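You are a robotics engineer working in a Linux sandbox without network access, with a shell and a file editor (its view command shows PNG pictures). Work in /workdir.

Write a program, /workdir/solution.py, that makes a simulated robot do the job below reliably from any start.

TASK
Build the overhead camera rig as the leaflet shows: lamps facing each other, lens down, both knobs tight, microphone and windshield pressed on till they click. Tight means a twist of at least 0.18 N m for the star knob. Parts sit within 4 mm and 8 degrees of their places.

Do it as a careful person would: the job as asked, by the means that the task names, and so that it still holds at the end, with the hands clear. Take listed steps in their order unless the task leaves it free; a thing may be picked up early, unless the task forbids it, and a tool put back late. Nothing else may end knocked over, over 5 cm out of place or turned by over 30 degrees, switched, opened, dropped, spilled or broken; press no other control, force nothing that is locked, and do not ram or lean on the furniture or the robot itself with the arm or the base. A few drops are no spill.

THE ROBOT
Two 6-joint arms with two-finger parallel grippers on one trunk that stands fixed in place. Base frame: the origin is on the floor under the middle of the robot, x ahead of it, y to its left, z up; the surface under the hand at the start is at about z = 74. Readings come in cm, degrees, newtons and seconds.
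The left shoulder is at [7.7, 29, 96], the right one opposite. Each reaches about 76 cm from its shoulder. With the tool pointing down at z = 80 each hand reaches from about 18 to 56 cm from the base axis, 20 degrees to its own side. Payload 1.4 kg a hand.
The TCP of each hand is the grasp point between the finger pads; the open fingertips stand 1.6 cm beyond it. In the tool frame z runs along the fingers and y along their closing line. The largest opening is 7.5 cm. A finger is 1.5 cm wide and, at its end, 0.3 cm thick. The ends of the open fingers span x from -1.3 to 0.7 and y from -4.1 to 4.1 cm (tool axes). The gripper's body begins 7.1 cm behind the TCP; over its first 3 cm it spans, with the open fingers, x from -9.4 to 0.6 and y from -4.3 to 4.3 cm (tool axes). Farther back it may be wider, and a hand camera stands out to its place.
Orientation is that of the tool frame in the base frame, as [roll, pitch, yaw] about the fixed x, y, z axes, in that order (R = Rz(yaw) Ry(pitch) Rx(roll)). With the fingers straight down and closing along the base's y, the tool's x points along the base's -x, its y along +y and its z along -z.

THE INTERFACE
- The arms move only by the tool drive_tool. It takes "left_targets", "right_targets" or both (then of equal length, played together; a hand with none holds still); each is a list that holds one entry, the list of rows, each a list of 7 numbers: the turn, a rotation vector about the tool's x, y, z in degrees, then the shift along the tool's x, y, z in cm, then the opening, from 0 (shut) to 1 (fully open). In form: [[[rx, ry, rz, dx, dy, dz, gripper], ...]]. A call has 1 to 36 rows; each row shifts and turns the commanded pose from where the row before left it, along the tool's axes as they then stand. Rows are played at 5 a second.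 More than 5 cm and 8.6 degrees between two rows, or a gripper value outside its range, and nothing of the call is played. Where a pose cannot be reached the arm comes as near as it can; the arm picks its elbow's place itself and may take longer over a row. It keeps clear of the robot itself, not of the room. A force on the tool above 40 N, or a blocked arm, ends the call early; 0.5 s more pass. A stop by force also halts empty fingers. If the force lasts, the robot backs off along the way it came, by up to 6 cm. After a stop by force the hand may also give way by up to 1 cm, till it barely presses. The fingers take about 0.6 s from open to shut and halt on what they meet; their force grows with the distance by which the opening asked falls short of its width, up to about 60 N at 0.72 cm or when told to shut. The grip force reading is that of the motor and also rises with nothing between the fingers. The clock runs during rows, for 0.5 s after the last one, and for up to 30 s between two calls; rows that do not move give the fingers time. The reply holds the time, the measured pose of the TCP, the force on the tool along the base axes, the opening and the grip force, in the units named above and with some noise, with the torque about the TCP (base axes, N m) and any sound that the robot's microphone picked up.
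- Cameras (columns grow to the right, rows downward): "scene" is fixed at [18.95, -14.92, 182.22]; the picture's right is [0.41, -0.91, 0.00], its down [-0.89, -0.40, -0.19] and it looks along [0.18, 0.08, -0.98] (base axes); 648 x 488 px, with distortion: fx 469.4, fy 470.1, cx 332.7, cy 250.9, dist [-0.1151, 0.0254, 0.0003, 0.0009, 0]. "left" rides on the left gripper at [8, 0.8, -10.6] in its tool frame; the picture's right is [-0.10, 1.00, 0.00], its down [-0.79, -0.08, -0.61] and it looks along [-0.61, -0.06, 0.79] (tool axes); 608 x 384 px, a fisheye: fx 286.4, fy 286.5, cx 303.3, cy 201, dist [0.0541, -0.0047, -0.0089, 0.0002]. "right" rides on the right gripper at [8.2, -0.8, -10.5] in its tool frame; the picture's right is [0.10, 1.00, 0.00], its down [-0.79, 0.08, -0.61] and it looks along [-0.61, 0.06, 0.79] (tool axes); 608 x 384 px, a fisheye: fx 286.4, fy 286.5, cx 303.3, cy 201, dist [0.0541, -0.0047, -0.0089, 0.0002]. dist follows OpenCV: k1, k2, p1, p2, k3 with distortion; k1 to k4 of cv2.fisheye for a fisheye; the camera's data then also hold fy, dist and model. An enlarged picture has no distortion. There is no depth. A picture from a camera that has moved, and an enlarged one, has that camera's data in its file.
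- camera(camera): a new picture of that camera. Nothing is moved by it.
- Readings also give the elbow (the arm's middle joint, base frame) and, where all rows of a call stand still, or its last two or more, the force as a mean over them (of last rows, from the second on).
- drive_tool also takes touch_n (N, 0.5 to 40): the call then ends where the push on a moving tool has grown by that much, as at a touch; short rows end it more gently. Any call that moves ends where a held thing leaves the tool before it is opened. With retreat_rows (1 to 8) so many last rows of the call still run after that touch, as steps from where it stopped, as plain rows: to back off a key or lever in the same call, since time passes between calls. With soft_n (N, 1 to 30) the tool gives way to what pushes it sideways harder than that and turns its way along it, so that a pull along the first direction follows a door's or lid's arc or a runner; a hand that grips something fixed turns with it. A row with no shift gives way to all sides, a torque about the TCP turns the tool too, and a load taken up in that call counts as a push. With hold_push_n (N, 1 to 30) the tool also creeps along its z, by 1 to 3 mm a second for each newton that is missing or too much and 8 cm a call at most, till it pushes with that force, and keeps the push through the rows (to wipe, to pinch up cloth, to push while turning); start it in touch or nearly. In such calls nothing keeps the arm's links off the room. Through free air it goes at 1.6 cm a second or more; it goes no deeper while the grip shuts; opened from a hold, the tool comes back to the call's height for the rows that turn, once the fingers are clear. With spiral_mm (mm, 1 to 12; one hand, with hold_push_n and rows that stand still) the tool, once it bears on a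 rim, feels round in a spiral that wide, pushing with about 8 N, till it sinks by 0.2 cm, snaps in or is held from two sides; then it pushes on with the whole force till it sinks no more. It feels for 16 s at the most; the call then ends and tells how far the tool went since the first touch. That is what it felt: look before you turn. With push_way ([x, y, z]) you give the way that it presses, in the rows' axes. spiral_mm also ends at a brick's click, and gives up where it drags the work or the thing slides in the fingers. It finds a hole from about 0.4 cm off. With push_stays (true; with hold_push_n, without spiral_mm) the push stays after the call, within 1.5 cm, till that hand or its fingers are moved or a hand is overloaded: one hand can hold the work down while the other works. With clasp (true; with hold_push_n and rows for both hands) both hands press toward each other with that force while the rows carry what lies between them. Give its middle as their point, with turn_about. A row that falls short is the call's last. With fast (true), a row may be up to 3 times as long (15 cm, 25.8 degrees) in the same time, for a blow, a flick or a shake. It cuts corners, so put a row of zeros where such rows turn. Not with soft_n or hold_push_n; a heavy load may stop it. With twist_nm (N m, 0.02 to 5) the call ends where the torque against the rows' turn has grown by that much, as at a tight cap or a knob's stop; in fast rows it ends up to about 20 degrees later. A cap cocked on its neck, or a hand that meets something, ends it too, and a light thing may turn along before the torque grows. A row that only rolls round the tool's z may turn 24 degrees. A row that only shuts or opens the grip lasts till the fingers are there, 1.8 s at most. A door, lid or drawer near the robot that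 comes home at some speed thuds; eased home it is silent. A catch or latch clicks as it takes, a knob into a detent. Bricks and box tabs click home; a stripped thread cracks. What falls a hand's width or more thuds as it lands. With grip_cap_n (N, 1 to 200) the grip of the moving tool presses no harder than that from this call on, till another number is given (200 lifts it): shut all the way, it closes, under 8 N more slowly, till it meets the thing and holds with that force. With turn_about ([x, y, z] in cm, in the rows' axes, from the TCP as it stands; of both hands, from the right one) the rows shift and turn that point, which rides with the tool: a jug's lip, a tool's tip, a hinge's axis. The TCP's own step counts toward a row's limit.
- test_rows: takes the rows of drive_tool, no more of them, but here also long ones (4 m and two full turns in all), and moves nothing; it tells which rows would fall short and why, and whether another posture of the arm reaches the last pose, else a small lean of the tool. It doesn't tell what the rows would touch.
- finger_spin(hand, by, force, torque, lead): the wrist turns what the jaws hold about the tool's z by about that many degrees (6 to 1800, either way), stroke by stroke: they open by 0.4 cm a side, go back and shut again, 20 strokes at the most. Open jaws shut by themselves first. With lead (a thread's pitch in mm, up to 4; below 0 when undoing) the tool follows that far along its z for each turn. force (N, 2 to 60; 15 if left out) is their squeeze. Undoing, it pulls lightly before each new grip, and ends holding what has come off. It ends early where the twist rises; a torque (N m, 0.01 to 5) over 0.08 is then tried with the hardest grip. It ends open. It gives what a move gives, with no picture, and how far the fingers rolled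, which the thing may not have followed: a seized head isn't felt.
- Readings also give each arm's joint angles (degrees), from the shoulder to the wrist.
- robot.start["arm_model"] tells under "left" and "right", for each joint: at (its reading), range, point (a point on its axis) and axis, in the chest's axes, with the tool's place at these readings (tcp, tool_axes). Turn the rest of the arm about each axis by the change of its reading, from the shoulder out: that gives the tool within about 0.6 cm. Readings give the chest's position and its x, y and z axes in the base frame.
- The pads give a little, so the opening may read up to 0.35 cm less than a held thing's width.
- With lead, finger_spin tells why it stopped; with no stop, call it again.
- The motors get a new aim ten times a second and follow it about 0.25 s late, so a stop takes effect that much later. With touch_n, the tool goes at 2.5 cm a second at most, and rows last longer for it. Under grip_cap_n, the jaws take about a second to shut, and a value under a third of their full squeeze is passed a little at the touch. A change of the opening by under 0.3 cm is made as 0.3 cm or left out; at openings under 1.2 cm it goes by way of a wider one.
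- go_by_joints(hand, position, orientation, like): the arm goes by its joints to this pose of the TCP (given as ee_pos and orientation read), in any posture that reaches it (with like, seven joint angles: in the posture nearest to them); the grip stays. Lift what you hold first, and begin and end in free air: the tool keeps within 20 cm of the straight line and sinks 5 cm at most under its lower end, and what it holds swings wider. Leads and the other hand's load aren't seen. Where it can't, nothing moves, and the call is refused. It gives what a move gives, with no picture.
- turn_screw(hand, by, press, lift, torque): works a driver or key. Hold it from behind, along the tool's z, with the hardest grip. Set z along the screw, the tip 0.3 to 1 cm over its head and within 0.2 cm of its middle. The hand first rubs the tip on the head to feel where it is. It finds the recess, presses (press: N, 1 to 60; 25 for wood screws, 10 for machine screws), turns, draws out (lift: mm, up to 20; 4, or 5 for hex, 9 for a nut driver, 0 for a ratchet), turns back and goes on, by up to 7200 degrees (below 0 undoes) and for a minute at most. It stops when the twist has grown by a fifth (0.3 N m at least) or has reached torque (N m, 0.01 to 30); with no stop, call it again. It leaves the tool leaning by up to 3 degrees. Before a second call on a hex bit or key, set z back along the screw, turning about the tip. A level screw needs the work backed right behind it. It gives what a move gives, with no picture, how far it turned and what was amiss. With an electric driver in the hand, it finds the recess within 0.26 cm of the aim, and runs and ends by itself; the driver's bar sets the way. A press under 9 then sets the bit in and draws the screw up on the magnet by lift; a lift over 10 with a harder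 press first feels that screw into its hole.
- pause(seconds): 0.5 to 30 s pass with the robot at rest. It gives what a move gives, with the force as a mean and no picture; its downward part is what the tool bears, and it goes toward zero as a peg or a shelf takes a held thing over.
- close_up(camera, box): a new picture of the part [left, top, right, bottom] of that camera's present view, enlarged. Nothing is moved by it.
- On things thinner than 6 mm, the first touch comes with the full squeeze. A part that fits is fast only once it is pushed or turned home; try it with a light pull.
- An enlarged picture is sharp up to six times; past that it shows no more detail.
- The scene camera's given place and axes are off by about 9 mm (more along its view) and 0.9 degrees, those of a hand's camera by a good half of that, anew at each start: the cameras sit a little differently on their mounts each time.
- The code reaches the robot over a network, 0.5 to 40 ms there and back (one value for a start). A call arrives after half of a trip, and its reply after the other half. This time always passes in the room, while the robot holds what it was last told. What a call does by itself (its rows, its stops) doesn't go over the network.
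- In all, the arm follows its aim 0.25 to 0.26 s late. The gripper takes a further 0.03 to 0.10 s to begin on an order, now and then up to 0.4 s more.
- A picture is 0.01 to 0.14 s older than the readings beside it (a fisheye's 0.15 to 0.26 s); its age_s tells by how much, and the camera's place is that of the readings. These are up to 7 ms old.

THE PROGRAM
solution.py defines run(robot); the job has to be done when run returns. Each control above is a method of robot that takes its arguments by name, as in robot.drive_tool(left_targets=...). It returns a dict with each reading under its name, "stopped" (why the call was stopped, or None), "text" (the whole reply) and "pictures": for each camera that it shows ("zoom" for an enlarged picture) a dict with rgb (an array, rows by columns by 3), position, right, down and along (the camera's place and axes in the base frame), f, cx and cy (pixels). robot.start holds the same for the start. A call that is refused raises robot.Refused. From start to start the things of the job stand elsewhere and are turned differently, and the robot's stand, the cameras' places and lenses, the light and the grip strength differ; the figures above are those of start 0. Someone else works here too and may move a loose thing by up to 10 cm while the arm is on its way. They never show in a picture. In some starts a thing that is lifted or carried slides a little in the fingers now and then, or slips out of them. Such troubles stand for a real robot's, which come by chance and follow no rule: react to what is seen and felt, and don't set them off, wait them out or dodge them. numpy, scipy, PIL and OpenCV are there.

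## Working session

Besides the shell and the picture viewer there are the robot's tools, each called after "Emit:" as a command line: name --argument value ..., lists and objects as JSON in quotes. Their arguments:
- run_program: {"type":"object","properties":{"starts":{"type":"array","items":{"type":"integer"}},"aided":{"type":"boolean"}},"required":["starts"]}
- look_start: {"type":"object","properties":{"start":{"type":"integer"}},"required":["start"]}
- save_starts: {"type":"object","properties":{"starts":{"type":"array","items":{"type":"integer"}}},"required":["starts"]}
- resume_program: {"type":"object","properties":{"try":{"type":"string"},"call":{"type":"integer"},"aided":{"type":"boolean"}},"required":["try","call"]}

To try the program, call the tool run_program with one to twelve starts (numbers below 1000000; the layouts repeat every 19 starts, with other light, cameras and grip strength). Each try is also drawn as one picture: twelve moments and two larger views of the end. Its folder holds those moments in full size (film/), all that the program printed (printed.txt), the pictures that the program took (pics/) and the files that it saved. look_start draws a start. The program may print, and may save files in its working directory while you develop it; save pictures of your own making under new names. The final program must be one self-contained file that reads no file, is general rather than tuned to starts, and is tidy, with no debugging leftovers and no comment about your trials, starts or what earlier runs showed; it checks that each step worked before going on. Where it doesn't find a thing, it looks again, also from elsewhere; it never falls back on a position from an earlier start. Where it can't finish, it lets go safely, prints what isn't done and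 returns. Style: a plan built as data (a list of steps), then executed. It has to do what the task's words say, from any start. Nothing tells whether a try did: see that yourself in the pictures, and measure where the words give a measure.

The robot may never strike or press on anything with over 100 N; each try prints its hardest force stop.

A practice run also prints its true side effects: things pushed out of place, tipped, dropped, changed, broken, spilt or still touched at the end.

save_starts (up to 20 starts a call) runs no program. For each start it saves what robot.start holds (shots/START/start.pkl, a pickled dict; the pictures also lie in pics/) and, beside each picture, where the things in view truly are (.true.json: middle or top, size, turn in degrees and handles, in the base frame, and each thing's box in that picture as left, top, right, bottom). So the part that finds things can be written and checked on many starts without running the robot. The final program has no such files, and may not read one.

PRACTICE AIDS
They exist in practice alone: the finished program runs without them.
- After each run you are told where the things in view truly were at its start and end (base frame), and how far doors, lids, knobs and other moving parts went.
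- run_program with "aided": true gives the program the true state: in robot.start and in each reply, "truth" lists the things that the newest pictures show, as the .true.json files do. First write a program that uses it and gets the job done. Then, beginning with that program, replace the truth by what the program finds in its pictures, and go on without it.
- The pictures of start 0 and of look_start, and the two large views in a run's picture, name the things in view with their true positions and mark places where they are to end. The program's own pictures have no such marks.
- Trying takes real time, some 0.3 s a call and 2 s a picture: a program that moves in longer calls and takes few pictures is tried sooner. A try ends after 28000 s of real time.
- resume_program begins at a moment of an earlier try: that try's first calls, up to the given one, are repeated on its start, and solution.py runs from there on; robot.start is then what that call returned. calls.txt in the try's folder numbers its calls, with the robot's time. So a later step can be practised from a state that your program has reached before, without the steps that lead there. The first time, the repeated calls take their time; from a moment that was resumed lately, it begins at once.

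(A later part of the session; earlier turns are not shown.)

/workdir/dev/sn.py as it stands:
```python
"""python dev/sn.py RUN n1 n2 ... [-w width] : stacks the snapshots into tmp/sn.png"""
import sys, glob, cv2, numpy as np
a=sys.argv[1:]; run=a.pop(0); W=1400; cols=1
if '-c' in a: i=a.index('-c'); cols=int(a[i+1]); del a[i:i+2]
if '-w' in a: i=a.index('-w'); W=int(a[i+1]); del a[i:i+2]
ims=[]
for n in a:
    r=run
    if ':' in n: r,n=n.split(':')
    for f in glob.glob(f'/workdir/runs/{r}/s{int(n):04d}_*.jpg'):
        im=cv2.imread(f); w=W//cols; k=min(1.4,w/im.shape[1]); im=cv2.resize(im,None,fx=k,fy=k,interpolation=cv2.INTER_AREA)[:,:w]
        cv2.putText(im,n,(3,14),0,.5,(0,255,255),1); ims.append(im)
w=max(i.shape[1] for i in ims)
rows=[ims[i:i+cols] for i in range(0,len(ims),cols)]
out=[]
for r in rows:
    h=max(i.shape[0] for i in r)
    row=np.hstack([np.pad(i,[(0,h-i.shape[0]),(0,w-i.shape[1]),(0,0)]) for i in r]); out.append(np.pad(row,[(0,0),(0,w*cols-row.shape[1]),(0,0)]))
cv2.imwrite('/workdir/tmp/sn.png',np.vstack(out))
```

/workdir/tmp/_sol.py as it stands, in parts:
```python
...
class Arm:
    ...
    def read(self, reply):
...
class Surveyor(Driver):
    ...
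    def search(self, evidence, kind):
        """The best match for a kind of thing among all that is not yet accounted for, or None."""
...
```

```bash
cd /workdir && sed -n 237,345p runs/031_start163/log.txt | grep -v "lash\|relax\|settle" | cut -c1-230
```

```text
[273 296s] == blue filter
[273 296s]    checkpoint
[274 302s]    lookout right 592 1.38 1.0 21.83
[276 305s]    locate right 0.63 [-0.03  0.03  0.07 -0.02  0.01 -0.15]
[277 305s]    measure blue filter [0.78 0.77 0.49] 0.78 moved [ 0.04 -0.05 -0.02  0.05  0.55 -0.27] right [-0.04  0.04 -0.19  0.19  0.11 -0.06]
[277 305s]    leg right 2.89 width 0.3 lean 5.39 5.0 hold [-0.03  0.    5.9 ] via None
[280 310s]    locate right 0.87 [-0.04  0.12 -0.09 -0.05 -0.19  0.04]
[281 310s]    measure blue filter [0.81 0.72 0.72] 0.81 moved [-0.09  0.07 -0.02 -0.2   0.19  0.19] right [ 0.01  0.02  0.04 -0.   -0.11  0.03]
[283 314s]    shut 0.24 for 0.3
[284 316s]    best pose 1.3
[285 319s]    lookout left 596 1.11 1.0 30.47
[287 322s]    locate left 0.9 [-0.04  0.14 -0.01 -0.14 -0.3   0.17]
[289 322s]    locate right 0.83 [-0.06 -0.03  0.03  0.03  0.01  0.13]
[290 322s]    measure blue filter [0.88 0.83 0.96] 0.81 moved [-0.07  0.01  0.8   0.12 -1.03  0.28] left [0.01 0.14 0.02 0.43 0.01 0.04] right [ 0.03 -0.16  0.05 -0.27  0.04 -0.06]
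[290 322s]    checkpoint
[295 325s]    measure blue filter [0.89 0.85 0.96] 0.88 moved [ 0.02 -0.   -0.   -0.   -0.1   0.07] left [-0.01  0.04  0.03  0.13  0.01  0.04] right [-0.04 -0.   -0.05  0.03 -0.04 -0.  ]
[295 325s]    line up 0.9 [-0.08 -0.01  4.92 -0.1  -0.21 -0.17] [ 0.06 -0.02  0.05  0.02 -0.13  0.05]
[298 329s]      at [ 0.01 -0.01  3.12 -0.17 -0.28 -0.12] [2.1 0.1 3.2]
[302 329s]    measure blue filter [0.85 0.86 0.95] 0.85 moved [-0.01  0.02  0.02  0.08 -0.03  0.17] left [ 0.01 -0.06 -0.03 -0.15 -0.05 -0.01] right [-0.   -0.01  0.01 -0.04  0.09  0.02]
[303 330s]      sink 1.0 [ 0.04 -0.    2.91  0.11 -0.34 -0.07] [ 1.4 -0.1  4.2]
[304 332s]      sink 1.0 [ 0.02 -0.01  2.73  0.11 -0.33 -0.07] [ 0.3 -0.7  4.2]
[305 333s]      sink 3.4 [-0.   -0.02  2.64 -0.07 -0.34  0.22] [-1.3 -0.9  4.9]
[306 334s]      sink 6.76 [ 0.04 -0.04  1.92 -0.35 -0.09  0.2 ] [-0.7  0.   4.6]
[307 335s]      sink 6.76 [ 0.04 -0.12  1.14 -0.34 -0.08  0.1 ] [ 0.2 -0.2  4.3]
[308 336s]      sink 6.76 [ 0.06 -0.1   0.53 -0.34 -0.1   0.1 ] [1.4 0.4 6. ]
[309 337s]      sink 6.76 [ 0.08 -0.11  0.49 -0.33 -0.15 -0.1 ] [ 2.6 -0.2  9.9]
[310 339s]      sink 11.46 [ 0.16 -0.1   0.5  -0.25 -0.37  0.  ] [ 2.6  0.9 14.9]
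[311 340s]      sink 17 [ 0.2  -0.08  0.49 -0.27 -0.52 -0.1 ] [-1.8 -1.4 17.4]
[316 341s]    measure blue filter [0.67 0.78 0.93] 0.67 moved [ 0.04 -0.01 -0.02 -0.02 -0.17 -0.36] left [ 0.01 -0.    0.02 -0.01 -0.04  0.  ] right [-0.02  0.01  0.01  0.03 -0.01  0.08]
[316 341s]    sunk [ 0.01 -0.03  0.53 -0.27 -0.19 -0.34] 0
[317 343s]      sink 1.0 [ 0.11  0.02  0.42 -0.16 -0.38 -0.43] [1.8 0.1 4.8]
[318 344s]      sink 3.4 [ 0.08 -0.02  0.41 -0.04 -0.5  -0.22] [-0.3  0.1  4.1]
[319 345s]      sink 6.76 [ 0.16 -0.03  0.41  0.1  -0.59 -0.02] [-0.9  0.5  7.4]
[320 347s]      sink 11.46 [ 0.18  0.02  0.41 -0.02 -0.61  0.07] [-0.9  0.  11.9]
[321 348s]      sink 18.05 [ 0.29  0.01  0.4   0.   -0.97  0.07] [ 0.2  0.7 20.4]
[322 349s]      sink 22.1 [ 0.32  0.02  0.38  0.09 -0.87  0.07] [-2.7 -1.  22.6]
[327 351s]    measure blue filter [0.83 0.81 0.93] 0.83 moved [ 0.   -0.06 -0.01 -0.55  0.03 -0.23] left [-0.02 -0.04 -0.04 -0.11  0.04 -0.01] right [ 0.03  0.03 -0.04  0.14 -0.02 -0.11]
[327 351s]    sunk [ 0.03 -0.07  0.49 -0.54 -0.48 -0.31] 0
[328 352s]      sink 1.0 [ 0.05 -0.12  0.47 -0.41 -0.45 -0.11] [-1.8 -0.5  3.8]
[329 354s]      sink 3.4 [ 0.05 -0.06  0.47 -0.19 -0.47  0.2 ] [-1.2 -0.7  4.4]
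[330 355s]      sink 6.76 [ 0.1  -0.02  0.45 -0.15 -0.57  0.3 ] [0.  0.3 6.4]
[331 356s]      sink 11.46 [ 0.16 -0.08  0.44 -0.22 -0.7   0.19] [ 1.9 -0.2 14.8]
[332 357s]      sink 18.05 [ 0.27 -0.11  0.45 -0.15 -0.66  0.09] [ 0.1  0.1 20.1]
[333 358s]      sink 22.1 [ 0.26 -0.04  0.45 -0.17 -0.86  0.19] [-0.7  1.1 23. ]
[338 360s]    measure blue filter [0.84 0.82 0.93] 0.84 moved [ 0.   -0.02  0.01 -0.18 -0.05 -0.15] left [ 0.01 -0.   -0.   -0.01 -0.02  0.  ] right [-0.   -0.02  0.02 -0.05  0.06  0.09]
[338 360s]    sunk [ 0.04 -0.07  0.5  -0.49 -0.52 -0.21] 0
[344 363s]       trials [0.83 0.83 0.84]
[344 363s]    measure blue filter [0.82 0.83 0.91] 0.64 moved [-0.04  0.04 -0.04  0.03  0.41  0.73] left [ 0.01  0.02  0.    0.03 -0.02  0.03] right [ 0.03 -0.02 -0.   -0.11 -0.11 -0.03]
[344 363s]    seated [-0.   -0.03  0.45 -0.46 -0.11  0.52]
[344 363s]    lookout left 600 0.85 1.0 32.66
[346 367s]    locate left 0.88 [-0.05  0.03  0.09  0.19 -0.1  -0.12]
[349 367s]       trials [0.84 0.81 0.78]
[349 367s]    measure blue filter [0.84 0.77 0.94] 0.68 moved [ 0.07  0.02  0.    0.22 -0.24 -0.07] left [ 0.09 -0.03 -0.14 -0.09  0.03  0.11] right [-0.04  0.02 -0.01  0.07  0.14  0.06]
[349 367s]    seated [ 0.06 -0.01  0.46 -0.24 -0.35  0.45]
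[349 367s]    lookout right 572 1.26 1.0 26.42
[353 371s]    locate right 0.78 [-0.    0.06 -0.26  0.03 -0.06 -0.12]
[354 371s]       trials [0.84 0.84 0.84]
[354 371s]    measure blue filter [0.85 0.85 0.89] 0.63 moved [-0.03 -0.08  0.02 -0.92  0.07 -0.89] left [-0.06  0.06 -0.01  0.12  0.13  0.05] right [-0.04 -0.09  0.18  0.05  0.13  0.06]
[354 371s]    seated [ 0.03 -0.09  0.48 -1.15 -0.29 -0.44]
[354 371s] MISHAP the blue filter does not sit right
[354 371s]    checkpoint
[355 375s]    lookout right 565 1.35 1.0 21.89
[357 379s]    locate right 0.91 [-0.1   0.02 -0.12  0.25 -0.15  0.19]
[358 379s]    measure blue filter [0.81 0.77 0.88] 0.75 moved [-0.    0.03 -0.26  0.69  1.04  0.62] right [-0.03 -0.08  0.01 -0.15  0.1  -0.02]
[358 379s]    leg right 2.95 width 0.3 lean 8.81 10.0 hold [-0.07  0.    5.93] via None
[361 383s]    locate right 0.9 [-0.06 -0.06  0.01 -0.07 -0.03  0.17]
[362 383s]    measure blue filter [0.86 0.68 0.95] 0.86 moved [-0.02  0.17  0.14  1.4  -0.02  0.75] right [ 0.03 -0.09  0.02 -0.08  0.06  0.05]
[367 390s]    shut 0.24 for 0.3
[367 390s]    lookout left 597 1.12 1.0 30.37
[369 393s]    locate left 0.9 [-0.02  0.1   0.   -0.16 -0.23  0.12]
[372 393s]    measure blue filter [0.83 0.83 0.93] 0.77 moved [ 0.29 -0.09  0.32 -0.45 -1.81 -1.21] left [ 0.01  0.07 -0.01  0.27 -0.02  0.05] right [-0.    0.05 -0.    0.05  0.04 -0.21]
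[372 393s]    checkpoint
[373 396s]      sink 1.0 [-0.   -0.01  0.4   0.27 -0.2  -0.24] [-1.8 -1.7  2.9]
[374 397s]      sink 3.4 [-0.01 -0.05  0.17  0.09 -0.31  0.03] [ 1.6 -0.9  3.9]
[375 398s]      sink 3.4 [ 0.01 -0.06  0.09  0.1  -0.32  0.03] [ 0.1 -0.9  3.6]
[380 399s]    measure blue filter [0.8  0.87 0.94] 0.8 moved [ 0.   -0.   -0.01 -0.07 -0.08 -0.06] left [ 0.    0.02  0.    0.06 -0.    0.02] right [-0.03 -0.02 -0.    0.03 -0.01  0.  ]
[380 399s]    sunk [ 0.03 -0.1   0.11 -0.36 -0.25 -0.44] 0
[386 402s]       trials [0.89 0.86 0.94]
[386 402s]    measure blue filter [0.86 0.85 0.94] 0.86 moved [-0.03 -0.01 -0.01 -0.66  0.21  1.65] left [ 0.01  0.04  0.01  0.08 -0.02  0.01] right [ 0.03 -0.07  0.01 -0.11  0.09  0.13]
[386 402s]    seated [ 0.   -0.11  0.1  -1.03 -0.03  1.21]
[386 402s] == orange filter
[386 402s]    checkpoint
[387 407s]    lookout right 584 1.41 1.0 22.07
[389 410s]    locate right 0.87 [ 0.16 -0.08 -0.21  0.2   0.1   0.04]
[390 410s]    measure orange filter [0.85 0.71 0.84] 0.85 moved [-0.11  0.06  0.04  2.53  0.32  0.55] right [ 0.01  0.    0.02 -0.03 -0.04  0.  ]
[390 410s]    leg right 3.22 width 0.3 lean 25.12 25.0 hold [-0.17  0.    5.95] via None
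[393 415s]    locate right 0.0 [ 0.  0.  0. -0. -0. -0.]
[394 415s]    measure orange filter [0.82 0.77 0.  ] 0.82 moved [ 0.09  0.02 -0.02 -0.03 -0.42  0.09] right [-0.01  0.   -0.01 -0.12 -0.2   0.05]
```

```bash
cd /workdir && sed -n 345,490p runs/031_start163/log.txt | grep -v "lash\|relax\|settle" | cut -c1-230
```

```text
[399 423s]    shut 0.22 for 0.3
[400 425s]    best pose 1.49
[401 429s]    lookout left 265 1.17 1.0 26.98
[403 432s]    locate left 0.83 [ 0.18  0.2  -0.47  0.02 -0.33  0.02]
[405 432s]    locate right 0.94 [ 0.06  0.01 -0.01 -0.01 -0.02 -0.03]
[406 432s]    measure orange filter [0.75 0.89 0.95] 0.67 moved [-0.08  0.03  0.7  -0.22 -1.63  1.38] left [-0.19 -0.07  0.21  0.06  0.31 -0.08] right [ 0.04 -0.05  0.01 -0.04  0.03 -0.08]
[406 432s]    checkpoint
[412 436s]    measure orange filter [0.84 0.86 0.94] 0.65 moved [ 0.06 -0.03 -0.02  0.27  0.31 -1.55] left [-0.01  0.02 -0.02  0.02  0.03 -0.04] right [ 0.02  0.03 -0.01 -0.07  0.   -0.1 ]
[412 436s]    line up 0.9 [ 0.07 -0.09  4.6  -0.13 -0.22 -0.23] [ 0.03  0.01 -0.02  0.33  0.28 -1.61]
[417 437s]    measure orange filter [0.82 0.88 0.89] 0.65 moved [-0.05  0.    0.03  0.01  0.14  0.09] left [ 0.06 -0.03 -0.01 -0.03 -0.09  0.  ] right [-0.13 -0.13  0.06  0.06  0.06  0.19]
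[417 437s]    line up 0.6 [-0.13 -0.01  4.59  0.02 -0.12  0.29] [ 0.12 -0.11  0.01 -0.07  0.28 -0.36]
[422 439s]    measure orange filter [0.84 0.87 0.95] 0.57 moved [ 0.01 -0.   -0.02 -0.13  0.16  0.08] left [ 0.   -0.02  0.   -0.02  0.01 -0.02] right [ 0.02 -0.01 -0.03  0.02 -0.02  0.01]
[422 439s]    line up 0.6 [-0.03  0.07  4.22 -0.07 -0.15  0.04] [-0.01 -0.01 -0.02 -0.13  0.13  0.23]
[424 442s]      at [-0.04  0.05  3.3   0.01 -0.   -0.07] [-6.4 -5.8 -0.9]
[428 442s]    measure orange filter [0.84 0.89 0.94] 0.56 moved [-0.    0.   -0.06  0.04  0.13 -0.06] left [-0.01 -0.01  0.05  0.02  0.02 -0.01] right [-0.04 -0.   -0.05 -0.09 -0.01 -0.05]
[432 447s]       blocked [-2.19  2.41 -5.54] [-3.3 -2.3 -0.4]
[433 449s]      at [ 0.07 -0.4   2.86 -1.06  0.01  0.04] [3.3 3.3 3.3]
[437 449s]    measure orange filter [0.59 0.31 0.84] 0.52 moved [-0.06 -0.    0.04  0.08 -0.47 -0.16] left [ 0.06  0.02 -0.09 -0.03 -0.09  0.  ] right [-0.02  0.02  0.06  0.06  0.07 -0.01]
[437 449s]    lookout left 296 0.57 1.0 36.03
[439 454s]    locate left 0.88 [-0.    0.1  -0.34  0.16 -0.07 -0.01]
[442 454s]    measure orange filter [0.66 0.42 0.86] 0.66 moved [ 0.03  0.01 -0.06 -0.09 -0.08  0.2 ] left [ 0.01 -0.2   0.29 -0.09  0.06  0.01] right [ 0.01  0.04  0.    0.12  0.   -0.02]
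[443 456s]      sink 1.0 [ 0.14 -0.12  2.2  -0.76 -0.3  -0.11] [0.9 0.4 2.3]
[444 457s]      sink 1.0 [ 0.16 -0.15  1.86 -0.75 -0.31 -0.11] [0.9 0.9 3. ]
[445 458s]      sink 1.0 [ 0.13 -0.2   1.61 -0.59 -0.51 -0.12] [-0.8  0.5  4.5]
[446 459s]      sink 1.0 [ 0.2  -0.2   1.62 -0.51 -0.74 -0.17] [2.8 2.  4.7]
[447 460s]      sink 3.4 [ 0.15 -0.22  1.59 -0.37 -0.67 -0.13] [ 0.8 -0.4  5. ]
[448 462s]      sink 6.76 [ 0.17 -0.31  1.56 -0.41 -0.38 -0.04] [-1.3 -1.4  6.5]
[449 463s]      sink 11.46 [ 0.1  -0.23  1.52 -0.26 -0.3  -0.26] [ 1.4 -0.5 13.6]
[450 465s]      sink 17 [ 0.09 -0.2   1.5  -0.15 -0.13 -0.32] [-1.7 -2.3 18. ]
[455 466s]    measure orange filter [0.6  0.43 0.87] 0.6 moved [ 0.01  0.04 -0.02  0.32  0.07  0.14] left [-0.02 -0.05  0.06 -0.02 -0.02  0.05] right [-0.02 -0.    0.01  0.08 -0.01  0.13]
[455 466s]    lookout left 348 0.76 1.0 32.68
[457 470s]    locate left 0.86 [ 0.02 -0.04 -0.33 -0.26 -0.08 -0.  ]
[460 470s]       trials [0.66 0.63 0.64 0.42 0.64 0.64 0.42 0.63 0.35 0.34 0.5  0.34 0.46 0.32]
[460 470s]    measure orange filter [0.57 0.39 0.9 ] 0.57 moved [-0.13  0.01  0.06  0.57  1.48 -0.82] left [ 0.02 -0.05  0.06 -0.01  0.1  -0.09] right [-0.01 -0.02 -0.02 -0.12  0.02 -0.05]
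[460 470s]    lookout left 355 0.82 1.0 36.77
[462 486s]    locate left 0.88 [-0.03  0.04 -0.26  0.11 -0.12 -0.04]
[465 486s]       trials [0.72 0.69 0.69 0.69 0.69 0.7  0.44 0.69 0.35 0.47 0.56 0.33 0.44 0.32]
[465 486s]    measure orange filter [0.6  0.44 0.87] 0.6 moved [ 0.16 -0.02 -0.04 -0.64 -1.32  0.67] left [-0.01 -0.18  0.32 -0.01  0.1  -0.03] right [ 0.03  0.01  0.01  0.02 -0.1  -0.04]
[465 486s]    sunk [ 0.05 -0.03  1.52 -0.72 -1.3  -0.39] 0
[466 502s]      sink 1.0 [ 0.21 -0.03  1.52 -0.28 -1.24 -0.25] [ 0.7 -0.3  4.6]
[467 504s]      sink 3.4 [ 0.1   0.    1.45  0.04 -0.44 -0.11] [-7.9 -7.7  2.8]
[468 505s]      sink 6.76 [ 0.12 -0.02  1.48  0.04 -0.57  0.04] [0.5 0.8 7.6]
[469 506s]      sink 11.46 [ 0.11  0.05  1.44  0.17 -0.15 -0.12] [-0.1 -0.4 13. ]
[470 508s]      sink 18.05 [ 0.06  0.04  1.41  0.19 -0.12 -0.21] [-2.8 -3.8 18.5]
[471 509s]      sink 22.1 [-0.13 -0.11  1.21  0.24  0.16 -0.17] [-0.2 -2.2 22.5]
[477 512s]    measure orange filter [0.61 0.39 0.88] 0.61 moved [ 0.   -0.   -0.02  0.    0.33 -0.04] left [-0.01 -0.02  0.05  0.04  0.02 -0.04] right [-0.04 -0.06  0.01 -0.04 -0.05  0.06]
[477 512s]    lookout left 361 0.84 1.0 28.33
[479 518s]    locate left 0.84 [ 0.23  0.42 -0.3   0.37 -0.49  0.08]
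[482 518s]       trials [0.7  0.67 0.68 0.37 0.68 0.68 0.38 0.66]
[482 518s]    measure orange filter [0.65 0.44 0.87] 0.61 moved [-0.17  0.01  0.11  0.46  0.44 -0.38] left [ 0.01 -0.22 -0.04 -0.3   0.21 -0.3 ] right [-0.02 -0.04  0.01  0.01  0.05  0.02]
[482 518s]    sunk [-0.04  0.    1.59 -0.18 -0.2  -0.92] 0
[483 522s]      sink 1.0 [ 0.01 -0.    1.51 -0.07 -0.56 -0.03] [-6.  -4.9  3.4]
[484 524s]      sink 3.4 [ 0.05 -0.06  1.55  0.09 -0.49  0.01] [-0.1  0.2  4.6]
[485 525s]      sink 6.76 [ 0.04  0.02  1.55 -0.09 -0.43  0.07] [ 0.4 -0.1  9. ]
[486 526s]      sink 11.46 [ 0.06  0.06  1.55 -0.07 -0.1   0.06] [-0.4 -1.5 11. ]
[487 528s]      sink 18.05 [ 0.    0.05  1.48  0.17  0.03 -0.15] [ 0.2 -0.9 19. ]
[488 529s]      sink 22.1 [-0.22 -0.09  1.27  0.14  0.41 -0.15] [-0.7 -0.3 21.5]
[489 530s]      sink 22.1 [-0.2  -0.06  1.26  0.23  0.29 -0.1 ] [-0.1 -1.6 23.7]
[495 534s]    measure orange filter [0.57 0.4  0.85] 0.57 moved [ 0.04  0.01 -0.04  0.16 -0.06 -0.12] left [-0.06 -0.04  0.05 -0.02  0.09 -0.01] right [ 0.02  0.03 -0.04 -0.05  0.06 -0.06]
[495 534s]    lookout left 387 0.85 1.0 37.51
[497 539s]    locate left 0.87 [-0.03  0.11 -0.3   0.11  0.11  0.04]
[500 539s]       trials [0.69 0.66 0.67 0.43 0.55 0.67 0.44 0.51 0.32 0.49 0.56 0.36 0.4  0.37]
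[500 539s]    measure orange filter [0.58 0.47 0.83] 0.58 moved [ 0.1  -0.01 -0.03 -0.22 -0.39  0.11] left [-0.    0.03  0.09  0.15  0.09  0.04] right [ 0.02  0.03 -0.01  0.1   0.01  0.  ]
[500 539s]    sunk [ 0.04  0.04  1.53  0.69 -0.95 -1.5 ] 0
[507 556s]       trials [0.18 0.12 0.22]
[507 556s]    measure orange filter [0.36 0.39 0.89] 0.2 moved [ 0.07 -0.07  0.35  0.24 -3.73  4.22] left [-0.02  0.09 -0.15  0.03  0.21 -0.3 ] right [ 0.02 -0.01  0.04 -0.17  0.08 -0.09]
[507 556s]    lookout left 325 0.96 1.0 32.55
[509 560s]    locate left 0.88 [ 0.43 -0.01 -0.36 -0.15 -0.46  0.32]
[512 560s]       trials [0.16 0.11 0.22]
[512 560s]    measure orange filter [0.21 0.38 0.85] 0.09 moved [-0.12 -0.05  0.01 -0.89 -2.38  0.71] left [-0.02  0.01  0.03  0.04  0.07  0.12] right [ 0.01 -0.    0.04 -0.14  0.09 -0.08]
[512 560s]    lookout right 582 1.75 1.0 21.6
[516 565s]    locate right 0.81 [ 0.02 -0.05  0.   -0.36 -0.52 -0.08]
[517 565s]       trials [0.03 0.04 0.14]
[517 565s]    measure orange filter [0.19 0.08 0.84] 0.09 moved [ 0.04 -0.11 -0.08  2.59 -2.58  1.91] left [ 0.   -0.03  0.04  0.02  0.09  0.03] right [ 0.03 -0.01  0.01 -0.05 -0.09 -0.05]
[517 565s] MISHAP the orange filter does not sit right
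[517 565s]    checkpoint
[521 565s]       trials [0.03 0.05 0.01]
[521 565s]    measure orange filter [0.06 0.1  0.76] 0.06 moved [-0.05 -0.03  0.58  0.23 -0.5   0.44] left [-0.01 -0.04  0.03  0.01  0.11  0.04] right [ 0.02  0.    0.13  0.02 -0.02 -0.25]
[521 565s]    lookout left 594 1.16 1.0 29.67
[523 570s]    locate left 0.89 [-0.02  0.22 -0.12  0.26  0.27 -0.37]
[526 570s]       trials [0.03 0.02 0.01]
[526 570s]    measure orange filter [0.02 0.33 0.77] 0.02 moved [ 0.08  0.02 -0.06 -0.34  1.24  0.04] left [-0.06  0.03 -0.15  0.08  0.29  0.32] right [ 0.03  0.02  0.21  0.15 -0.14 -0.28]
[526 570s]    lookout right 598 2.11 1.0 21.9
[530 576s]    locate right 0.77 [-0.09 -0.06  0.05 -0.12 -0.05 -0.17]
[531 576s]       trials [0.1  0.1  0.08]
[531 576s]    measure orange filter [0.07 0.33 0.76] 0.07 moved [ 0.24  0.14 -0.35 -0.99  2.92 -2.2 ] left [-0.05  0.03 -0.14  0.08  0.29  0.31] right [-0.04  0.    0.09  0.17  0.06 -0.03]
[571 622s]    rig 0.8 0.58 [ 0.1  -0.08 -0.   -0.    0.   -0.19]
[571 622s]    orange filter [ 51.7 -41.3] score 1.00 support 0.05
[571 622s]    orange filter [ 52.8 -34.8] score 1.00 support 0.05
[571 622s]       trials [0.58 0.59]
[571 622s]       trials [0.6  0.58 0.58 0.58 0.58 0.58 0.57 0.42 0.55 0.38 0.54 0.55 0.53 0.39]
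[571 622s]    orange filter [57.4 54.3] score 0.45 support 0.58
[571 622s]       trials [0.25 0.22]
[571 622s]    orange filter [56.8 63.4] score 0.39 support 0.23
[571 622s]       trials [0.23 0.19]
[571 622s]    orange filter [63.2 54.1] score 0.38 support 0.21
[571 622s]       trials [0.24 0.22]
[571 622s]    orange filter [62.1 58.7] score 0.37 support 0.22
[571 622s]       trials [0.26 0.25]
[571 622s]    orange filter [56.9 57.2] score 0.36 support 0.24
[571 622s] orange filter [57.37 54.35] 0.26
[571 622s]    lookout left 598 1.07 1.0 25.6
[573 631s]    locate left 0.0 [0. 0. 0. 0. 0. 0.]
[574 631s]       trials [0.6  0.58 0.58 0.58 0.59]
[574 631s]    measure orange filter [0.62 0.  ] 0.41 moved [-0.21 -0.   -0.26 -0.02  0.23 -0.03] left [ 0.   -0.01  0.01  0.03 -0.03 -0.01]
[576 631s]       trials [0.6  0.17 0.33 0.16 0.16 0.58 0.14 0.11 0.54 0.18 0.13 0.58 0.14 0.14]
[576 631s]    measure orange filter [0.62 0.  ] 0.43 moved [-0.08  0.    0.04 -0.01  0.01 -0.03] left [-0.   -0.    0.    0.03 -0.04 -0.01]
[576 631s]    leg left 21.97 width 4.2 lean 35.07 55.0 hold [-0.   -1.69  5.66] via None
[579 639s]    locate left 0.0 [-0.  0.  0.  0.  0. -0.]
[580 639s]    measure orange filter [0.15 0.  ] 0.11 moved [-0.08 -0.   -0.02  0.   -0.91  0.  ] left [ 0.02  0.01 -0.02 -0.01  0.03 -0.01]
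[582 639s]       trials [0.09 0.11 0.07 0.4  0.16 0.1  0.36 0.16 0.06 0.36 0.4  0.09 0.36 0.37]
[582 639s]    measure orange filter [0.39 0.  ] 0.39 moved [  1.58  -0.01   1.12  -0.06 -41.49   0.06] left [ 0.07 -0.   -0.04  0.    0.09 -0.03]
[582 639s] MISHAP the orange filter is no longer where it was
[582 639s]    checkpoint
[582 639s]    lookout left 578 1.58 1.0 19.46
[584 646s]    locate left 0.84 [-0.02 -0.05  0.08  0.14 -0.07  0.03]
[585 646s]       trials [0.17 0.21 0.15]
```

```bash
cd /workdir && grep -n "^\[42[3-9]\|^\[43[0-7]" runs/031_start163/log.txt | cut -c1-260; python dev/sn.py 031_start163 422 442 -c 1 -w 1800
```

```text
370:[423 441s]       settle [-0.14 -0.14 -0.2 ] 0.2 [1.6 2.4 0.7]
371:[424 442s]      at [-0.04  0.05  3.3   0.01 -0.   -0.07] [-6.4 -5.8 -0.9]
372:[428 442s]    measure orange filter [0.84 0.89 0.94] 0.56 moved [-0.    0.   -0.06  0.04  0.13 -0.06] left [-0.01 -0.01  0.05  0.02  0.02 -0.01] right [-0.04 -0.   -0.05 -0.09 -0.01 -0.05]
373:[428 442s]       lash right [ 43.64  52.04  50.87  56.4  104.42  42.65] [-0.15  0.25  0.3  -0.04 -0.35  0.08] [-17.01 -45.64  74.99 -39.65 -17.9  -24.76] [-0.06  0.36  0.72  0.   -0.02  0.  ]
374:[429 444s]       relax [ 43.64  52.04  50.87  56.4  104.42  42.65] [-0.19  0.51  0.81 -0.04 -0.49  0.08] [-0.1  -0.09  0.01 -0.07 -0.01 -0.05] [0.11 0.04 0.   0.03 0.02 0.07] [ 0.07 -0.06  0.04]
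375:[431 446s]       settle [-1.28 -0.01 -4.29] 0.56 [-0.2  0.   1.1]
376:[432 447s]       blocked [-2.19  2.41 -5.54] [-3.3 -2.3 -0.4]
377:[433 449s]      at [ 0.07 -0.4   2.86 -1.06  0.01  0.04] [3.3 3.3 3.3]
378:[437 449s]    measure orange filter [0.59 0.31 0.84] 0.52 moved [-0.06 -0.    0.04  0.08 -0.47 -0.16] left [ 0.06  0.02 -0.09 -0.03 -0.09  0.  ] right [-0.02  0.02  0.06  0.06  0.07 -0.01]
379:[437 449s]       lash right [ 43.71  52.25  51.41  56.03 105.36  41.97] [ 0.05  0.25  0.3  -0.03 -0.35  0.3 ] [-18.78 -14.57  28.34 -15.3  -18.63 -25.44] [ 0.    0.    0.51  0.   -0.08  0.04]
380:[437 449s]    lookout left 296 0.57 1.0 36.03
```

View /workdir/tmp/sn.png

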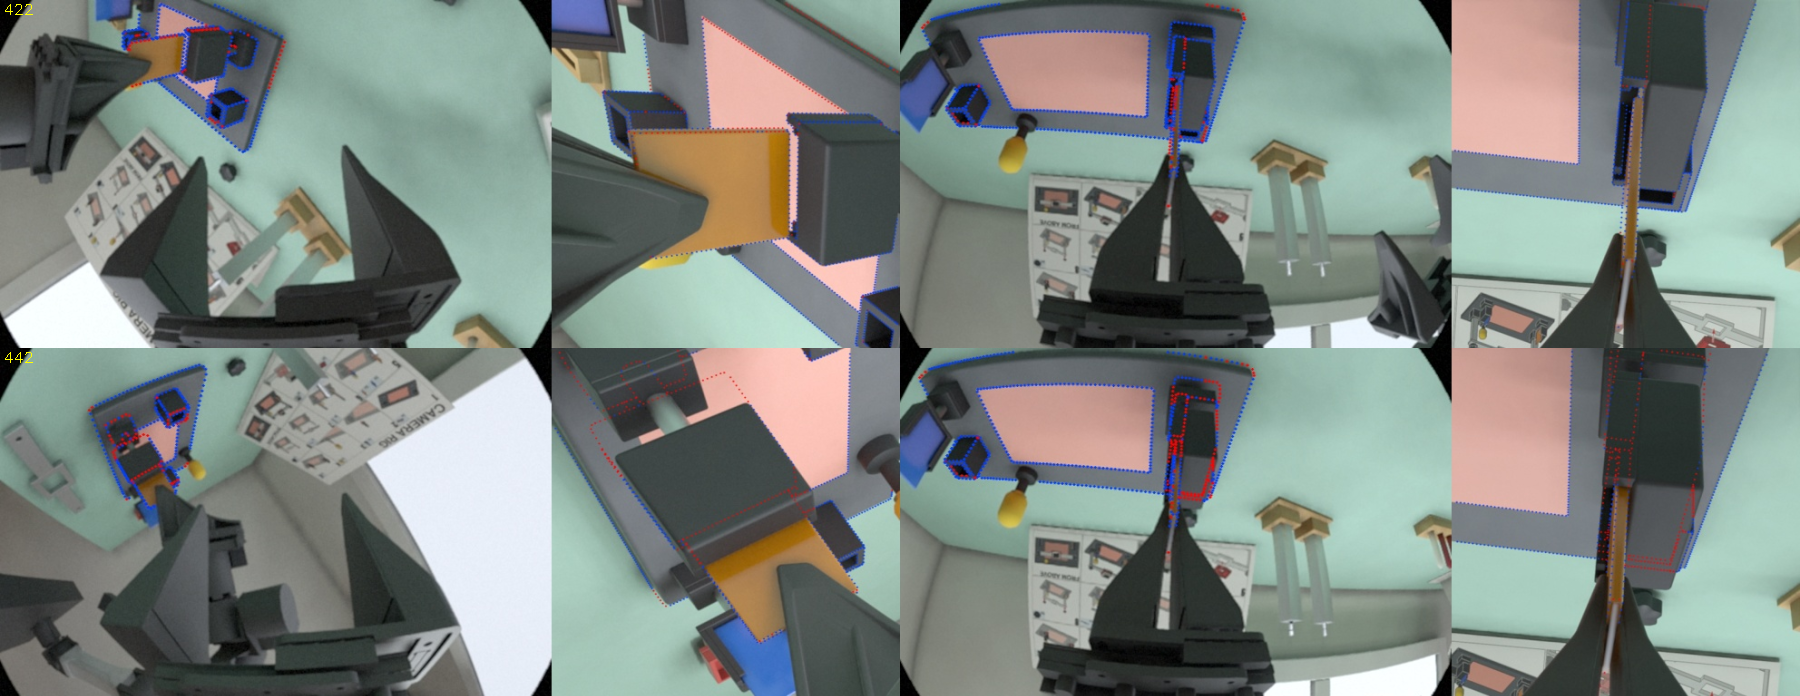

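```bash
cd /workdir && cat > /tmp/f.py <<'E'
import re,glob
for d in sorted(glob.glob('runs/03[01]*'))+sorted(glob.glob('runs/029*')):
    L=open(d+'/log.txt').read().split('\n')
    out=[]
    for nm in ('blue filter','orange filter'):
        try: i=next(k for k,l in enumerate(L) if '== '+nm in l)
        except StopIteration: continue
        j=next((k for k in range(i+1,len(L)) if '==' in L[k]),len(L))
        seg=L[i:j]
        s=next((k for k,l in enumerate(seg) if ' shut ' in l and ' for ' in l),None)
        if s is None: continue
        pre=[l for l in seg[:s] if 'measure' in l][-1]
        m=next(l for l in seg[s:] if 'measure '+nm in l)
        mv=re.search(r'moved \[([^\]]*)\]',m).group(1).split()
        leg=next(l for l in seg if ' leg ' in l)
        se=[l for l in seg if 'seated' in l]
        sv=re.search(r'\[([^\]]*)\]$',se[0]).group(1).split() if se else ['?']*3
        st=[l for l in seg[:s] if 'settle' in l][-1]
        out.append(f"{nm[:2]} dz {mv[2]:>5} seated {sv[2]:>5} sup {re.search(r'filter (\[[^\]]*\])',pre).group(1)} set {re.search(r'settle \[([^\]]*)\]',st).group(1).split()[2]:>5} w {re.search(r'width (\S*)',leg).group(1)}")
    print(d[5:],' | '.join(out))
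E
python /tmp/f.py; grep -n "def in_slot" -B22 -A28 dev/src/d_lens.py
```

```text
030_start116 bl dz  0.21 seated  0.01 sup [0.76 0.85 0.52] set  1.35 w 0.3 | or dz  0.14 seated -0.02 sup [0.83 0.75 0.  ] set  0.78 w 0.3
030_start117 bl dz  0.16 seated -0.03 sup [0.75 0.87 0.55] set -0.29 w 0.3 | or dz  0.45 seated  0.19 sup [0.86 0.8  0.  ] set  0.53 w 0.3
030_start122 bl dz  0.29 seated -0.02 sup [0.8  0.85 0.41] set   1.7 w 0.3 | or dz  0.23 seated    0. sup [0.84 0.84 0.  ] set -0.62 w 0.3
030_start123 bl dz  0.48 seated  0.12 sup [0.82 0.8  0.62] set -0.34 w 0.3 | or dz  0.32 seated  0.02 sup [0.83 0.88 0.75] set  0.69 w 0.3
030_start124 
030_start127 bl dz  0.23 seated -0.02 sup [0.81 0.71 0.72] set  0.31 w 0.3 | or dz  0.42 seated  0.11 sup [0.83 0.74 0.  ] set  2.72 w 0.3
030_start128 bl dz  0.04 seated  0.01 sup [0.86 0.77 0.21] set  0.71 w 4.2 | or dz  0.14 seated -0.04 sup [0.86 0.77 0.42] set  1.19 w 4.2
030_start130 
030_start132 bl dz   0.4 seated  0.05 sup [0.75 0.76 0.72] set -0.64 w 0.3 | or dz  0.34 seated  0.08 sup [0.86 0.75 0.77] set   1.9 w 4.2
030_start133 bl dz   -0. seated -0.01 sup [0.72 0.88 0.53] set -1.04 w 0.3 | or dz  0.23 seated   -0. sup [0.76 0.79 0.  ] set  -0.8 w 0.3
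030_start138 bl dz  0.17 seated -0.05 sup [0.68 0.8  0.76] set -0.83 w 0.3 | or dz  0.32 seated -0.01 sup [0.88 0.82 0.79] set  1.19 w 0.3
030_start150 bl dz  0.46 seated  0.08 sup [0.83 0.75 0.73] set  0.86 w 0.3 | or dz -0.06 seated  0.01 sup [0.83 0.74 0.  ] set  2.28 w 0.3
031_start143 bl dz  0.15 seated -0.01 sup [0.75 0.85 0.76] set  1.45 w 0.3 | or dz  0.16 seated  0.01 sup [0.84 0.76 0.  ] set -0.48 w 0.3
031_start146 bl dz  0.31 seated    0. sup [0.66 0.7  0.59] set -0.42 w 0.3 | or dz  0.39 seated  0.08 sup [0.81 0.79 0.  ] set  0.26 w 0.3
031_start149 bl dz   0.6 seated  0.24 sup [0.8  0.75 0.77] set  0.93 w 0.3 | or dz  0.48 seated  0.21 sup [0.86 0.81 0.79] set  0.42 w 0.3
031_start151 bl dz  0.44 seated  0.03 sup [0.84 0.74 0.57] set  1.09 w 0.3 | or dz  0.56 seated  0.26 sup [0.87 0.77 0.84] set  0.87 w 0.3
031_start152 bl dz  0.22 seated   -0. sup [0.75 0.87 0.54] set  0.78 w 0.3 | or dz  0.26 seated -0.01 sup [0.82 0.84 0.  ] set -1.26 w 0.3
031_start153 bl dz  0.22 seated  0.06 sup [0.86 0.71 0.67] set   -0. w 0.3 | or dz  0.17 seated    0. sup [0.82 0.84 0.  ] set  1.19 w 0.3
031_start156 bl dz  0.31 seated  0.03 sup [0.79 0.82 0.8 ] set  1.21 w 0.3 | or dz -0.01 seated -0.02 sup [0.83 0.81 0.  ] set  0.44 w 0.3
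031_start157 bl dz -0.19 seated -0.05 sup [0.74 0.79 0.82] set  1.21 w 0.3 | or dz  -0.1 seated -0.02 sup [0.84 0.82 0.82] set  0.52 w 0.3
031_start158 bl dz  0.62 seated  0.23 sup [0.71 0.72 0.54] set  2.21 w 0.3 | or dz -0.08 seated  0.03 sup [0.8  0.83 0.  ] set  0.44 w 0.3
031_start159 bl dz  0.65 seated  0.23 sup [0.61 0.75 0.76] set  1.23 w 0.3 | or dz -0.19 seated  0.01 sup [0.72 0.81 0.  ] set -1.92 w 0.3
031_start163 bl dz   0.8 seated  0.45 sup [0.81 0.72 0.72] set  1.67 w 0.3 | or dz   0.7 seated     ? sup [0.82 0.77 0.  ] set  4.54 w 0.3
031_start167 bl dz -0.13 seated -0.04 sup [0.79 0.82 0.8 ] set  -0.8 w 0.3 | or dz  0.09 seated  0.01 sup [0.86 0.8  0.75] set -0.95 w 0.3
029_start114 bl dz  0.42 seated  0.08 sup [0.68 0.88 0.52] set  0.55 w 0.3 | or dz  0.38 seated  0.03 sup [0.84 0.84 0.  ] set  0.43 w 0.3
029_start115 bl dz  0.11 seated -0.03 sup [0.75 0.7  0.73] set  0.68 w 0.3 | or dz  0.02 seated -0.01 sup [0.85 0.77 0.69] set  2.85 w 0.3
029_start117 bl dz  0.18 seated  0.03 sup [0.76 0.82 0.59] set  0.22 w 0.3 | or dz  0.02 seated  0.02 sup [0.83 0.8  0.  ] set -1.49 w 0.3
029_start118 bl dz  0.29 seated -0.01 sup [0.66 0.87 0.79] set  1.15 w 0.3 | or dz  0.38 seated  0.03 sup [0.8  0.81 0.  ] set  0.99 w 0.3
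029_start120 bl dz  0.26 seated  0.05 sup [0.67 0.83 0.71] set -1.12 w 0.3 | or dz  0.09 seated  0.03 sup [0.79 0.75 0.  ] set  0.37 w 0.3
029_start121 bl dz  0.13 seated  0.02 sup [0.68 0.73 0.7 ] set  1.36 w 0.3 | or dz  0.54 seated  0.23 sup [0.81 0.8  0.  ] set  1.34 w 0.3
029_start122 bl dz  0.46 seated  0.15 sup [0.74 0.85 0.47] set  0.31 w 0.3 | or dz  0.32 seated   -0. sup [0.84 0.77 0.81] set  0.67 w 0.3
029_start123 
029_start124 bl dz  0.13 seated  0.06 sup [0.79 0.86 0.63] set -0.59 w 0.3 | or dz  0.38 seated  0.06 sup [0.79 0.83 0.  ] set -1.29 w 0.3
029_start126 bl dz  0.37 seated  0.01 sup [0.69 0.74 0.67] set  1.46 w 0.3 | or dz  0.43 seated  0.01 sup [0.82 0.82 0.  ] set  2.19 w 0.3
029_start128 bl dz  0.13 seated  0.01 sup [0.86 0.78 0.21] set  0.22 w 4.2 | or dz  0.37 seated  0.05 sup [0.83 0.82 0.  ] set  -1.4 w 0.3
029_start131 bl dz  0.52 seated  0.18 sup [0.69 0.72 0.54] set    0. w 0.3 | or dz   0.3 seated    0. sup [0.82 0.81 0.  ] set -0.36 w 0.3
171-        if seen.sum() < 4:
172-            return None
173-        points, tangents, across, a, b = points[seen], tangents[seen], across[seen], TINTS[m1[seen]], TINTS[m2[seen]]
174-        pixels = self.pixels(points)
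175-        normals = unit(self.pixels(points + .01 * tangents) - pixels)[:, ::-1] * [1, -1]
176-        scales = ((self.pixels(points + .01 * across) - pixels) * normals).sum(1) / .01
177-        normals *= np.sign(scales)[:, None]
178-        contrast = np.nan_to_num((a - b) / ((a + b)[:, :1] / 2 + 20))
179-        contrast[length(contrast) < .3] = 0
180-        return Edges(self, thing, apply(inv(T), points), pixels, normals, contrast, np.median(np.abs(scales)))
181-
182-
183-def spread(frame, shift, turning, axes=np.eye(4)):
184-    """A covariance of a frame's pose in its own axes, from standard deviations along the given axes."""
185-    R = np.kron(np.eye(2), frame.world[:3, :3].T @ axes[:3, :3])
186-    return R @ np.diag(np.r_[np.broadcast_to(shift, 3), np.broadcast_to(turning, 3)] ** 2.0) @ R.T
187-
188-
189-def on_table(frame, shift=1.0, yaw=12.0):
190-    return spread(frame, (shift, shift, .02), (.2, .2, yaw))
191-
192-
193:def in_slot(frame):
194-    return spread(frame, (.15, .15, .05), (2, 2, 3))
195-
196-
197-def in_hand(frame):
198-    """The pads fix a part along their closing line; it can slide and swivel between them."""
199-    return spread(frame, (.4, .08, .4), (2, 8, 2), frame.parent.world)
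200-
201-
202-def in_seat(frame):
203-    return spread(frame, .3, 4)
204-
205-
206-def in_place(frame):
207-    """The rig has some play, and the more so the higher up."""
208-    sway = .03 + .006 * (frame.world[2, 3] - TABLE)
209-    return spread(frame, (sway, sway, .03), .5)
210-
211-
212-@dataclass
213-class Fit:
214-    support: dict       # per thing: the share of its edges that the pictures bear out
215-    clearest: dict      # the same in the one picture that shows it best
216-    poorest: dict       # and in the one that bears it out least
217-    information: dict   # per frame: what the pictures alone tell about it
218-
219-    def covariance(self, frame):
220-        return np.linalg.inv(self.information[frame] + 1e-3 * np.eye(6))
221-
```

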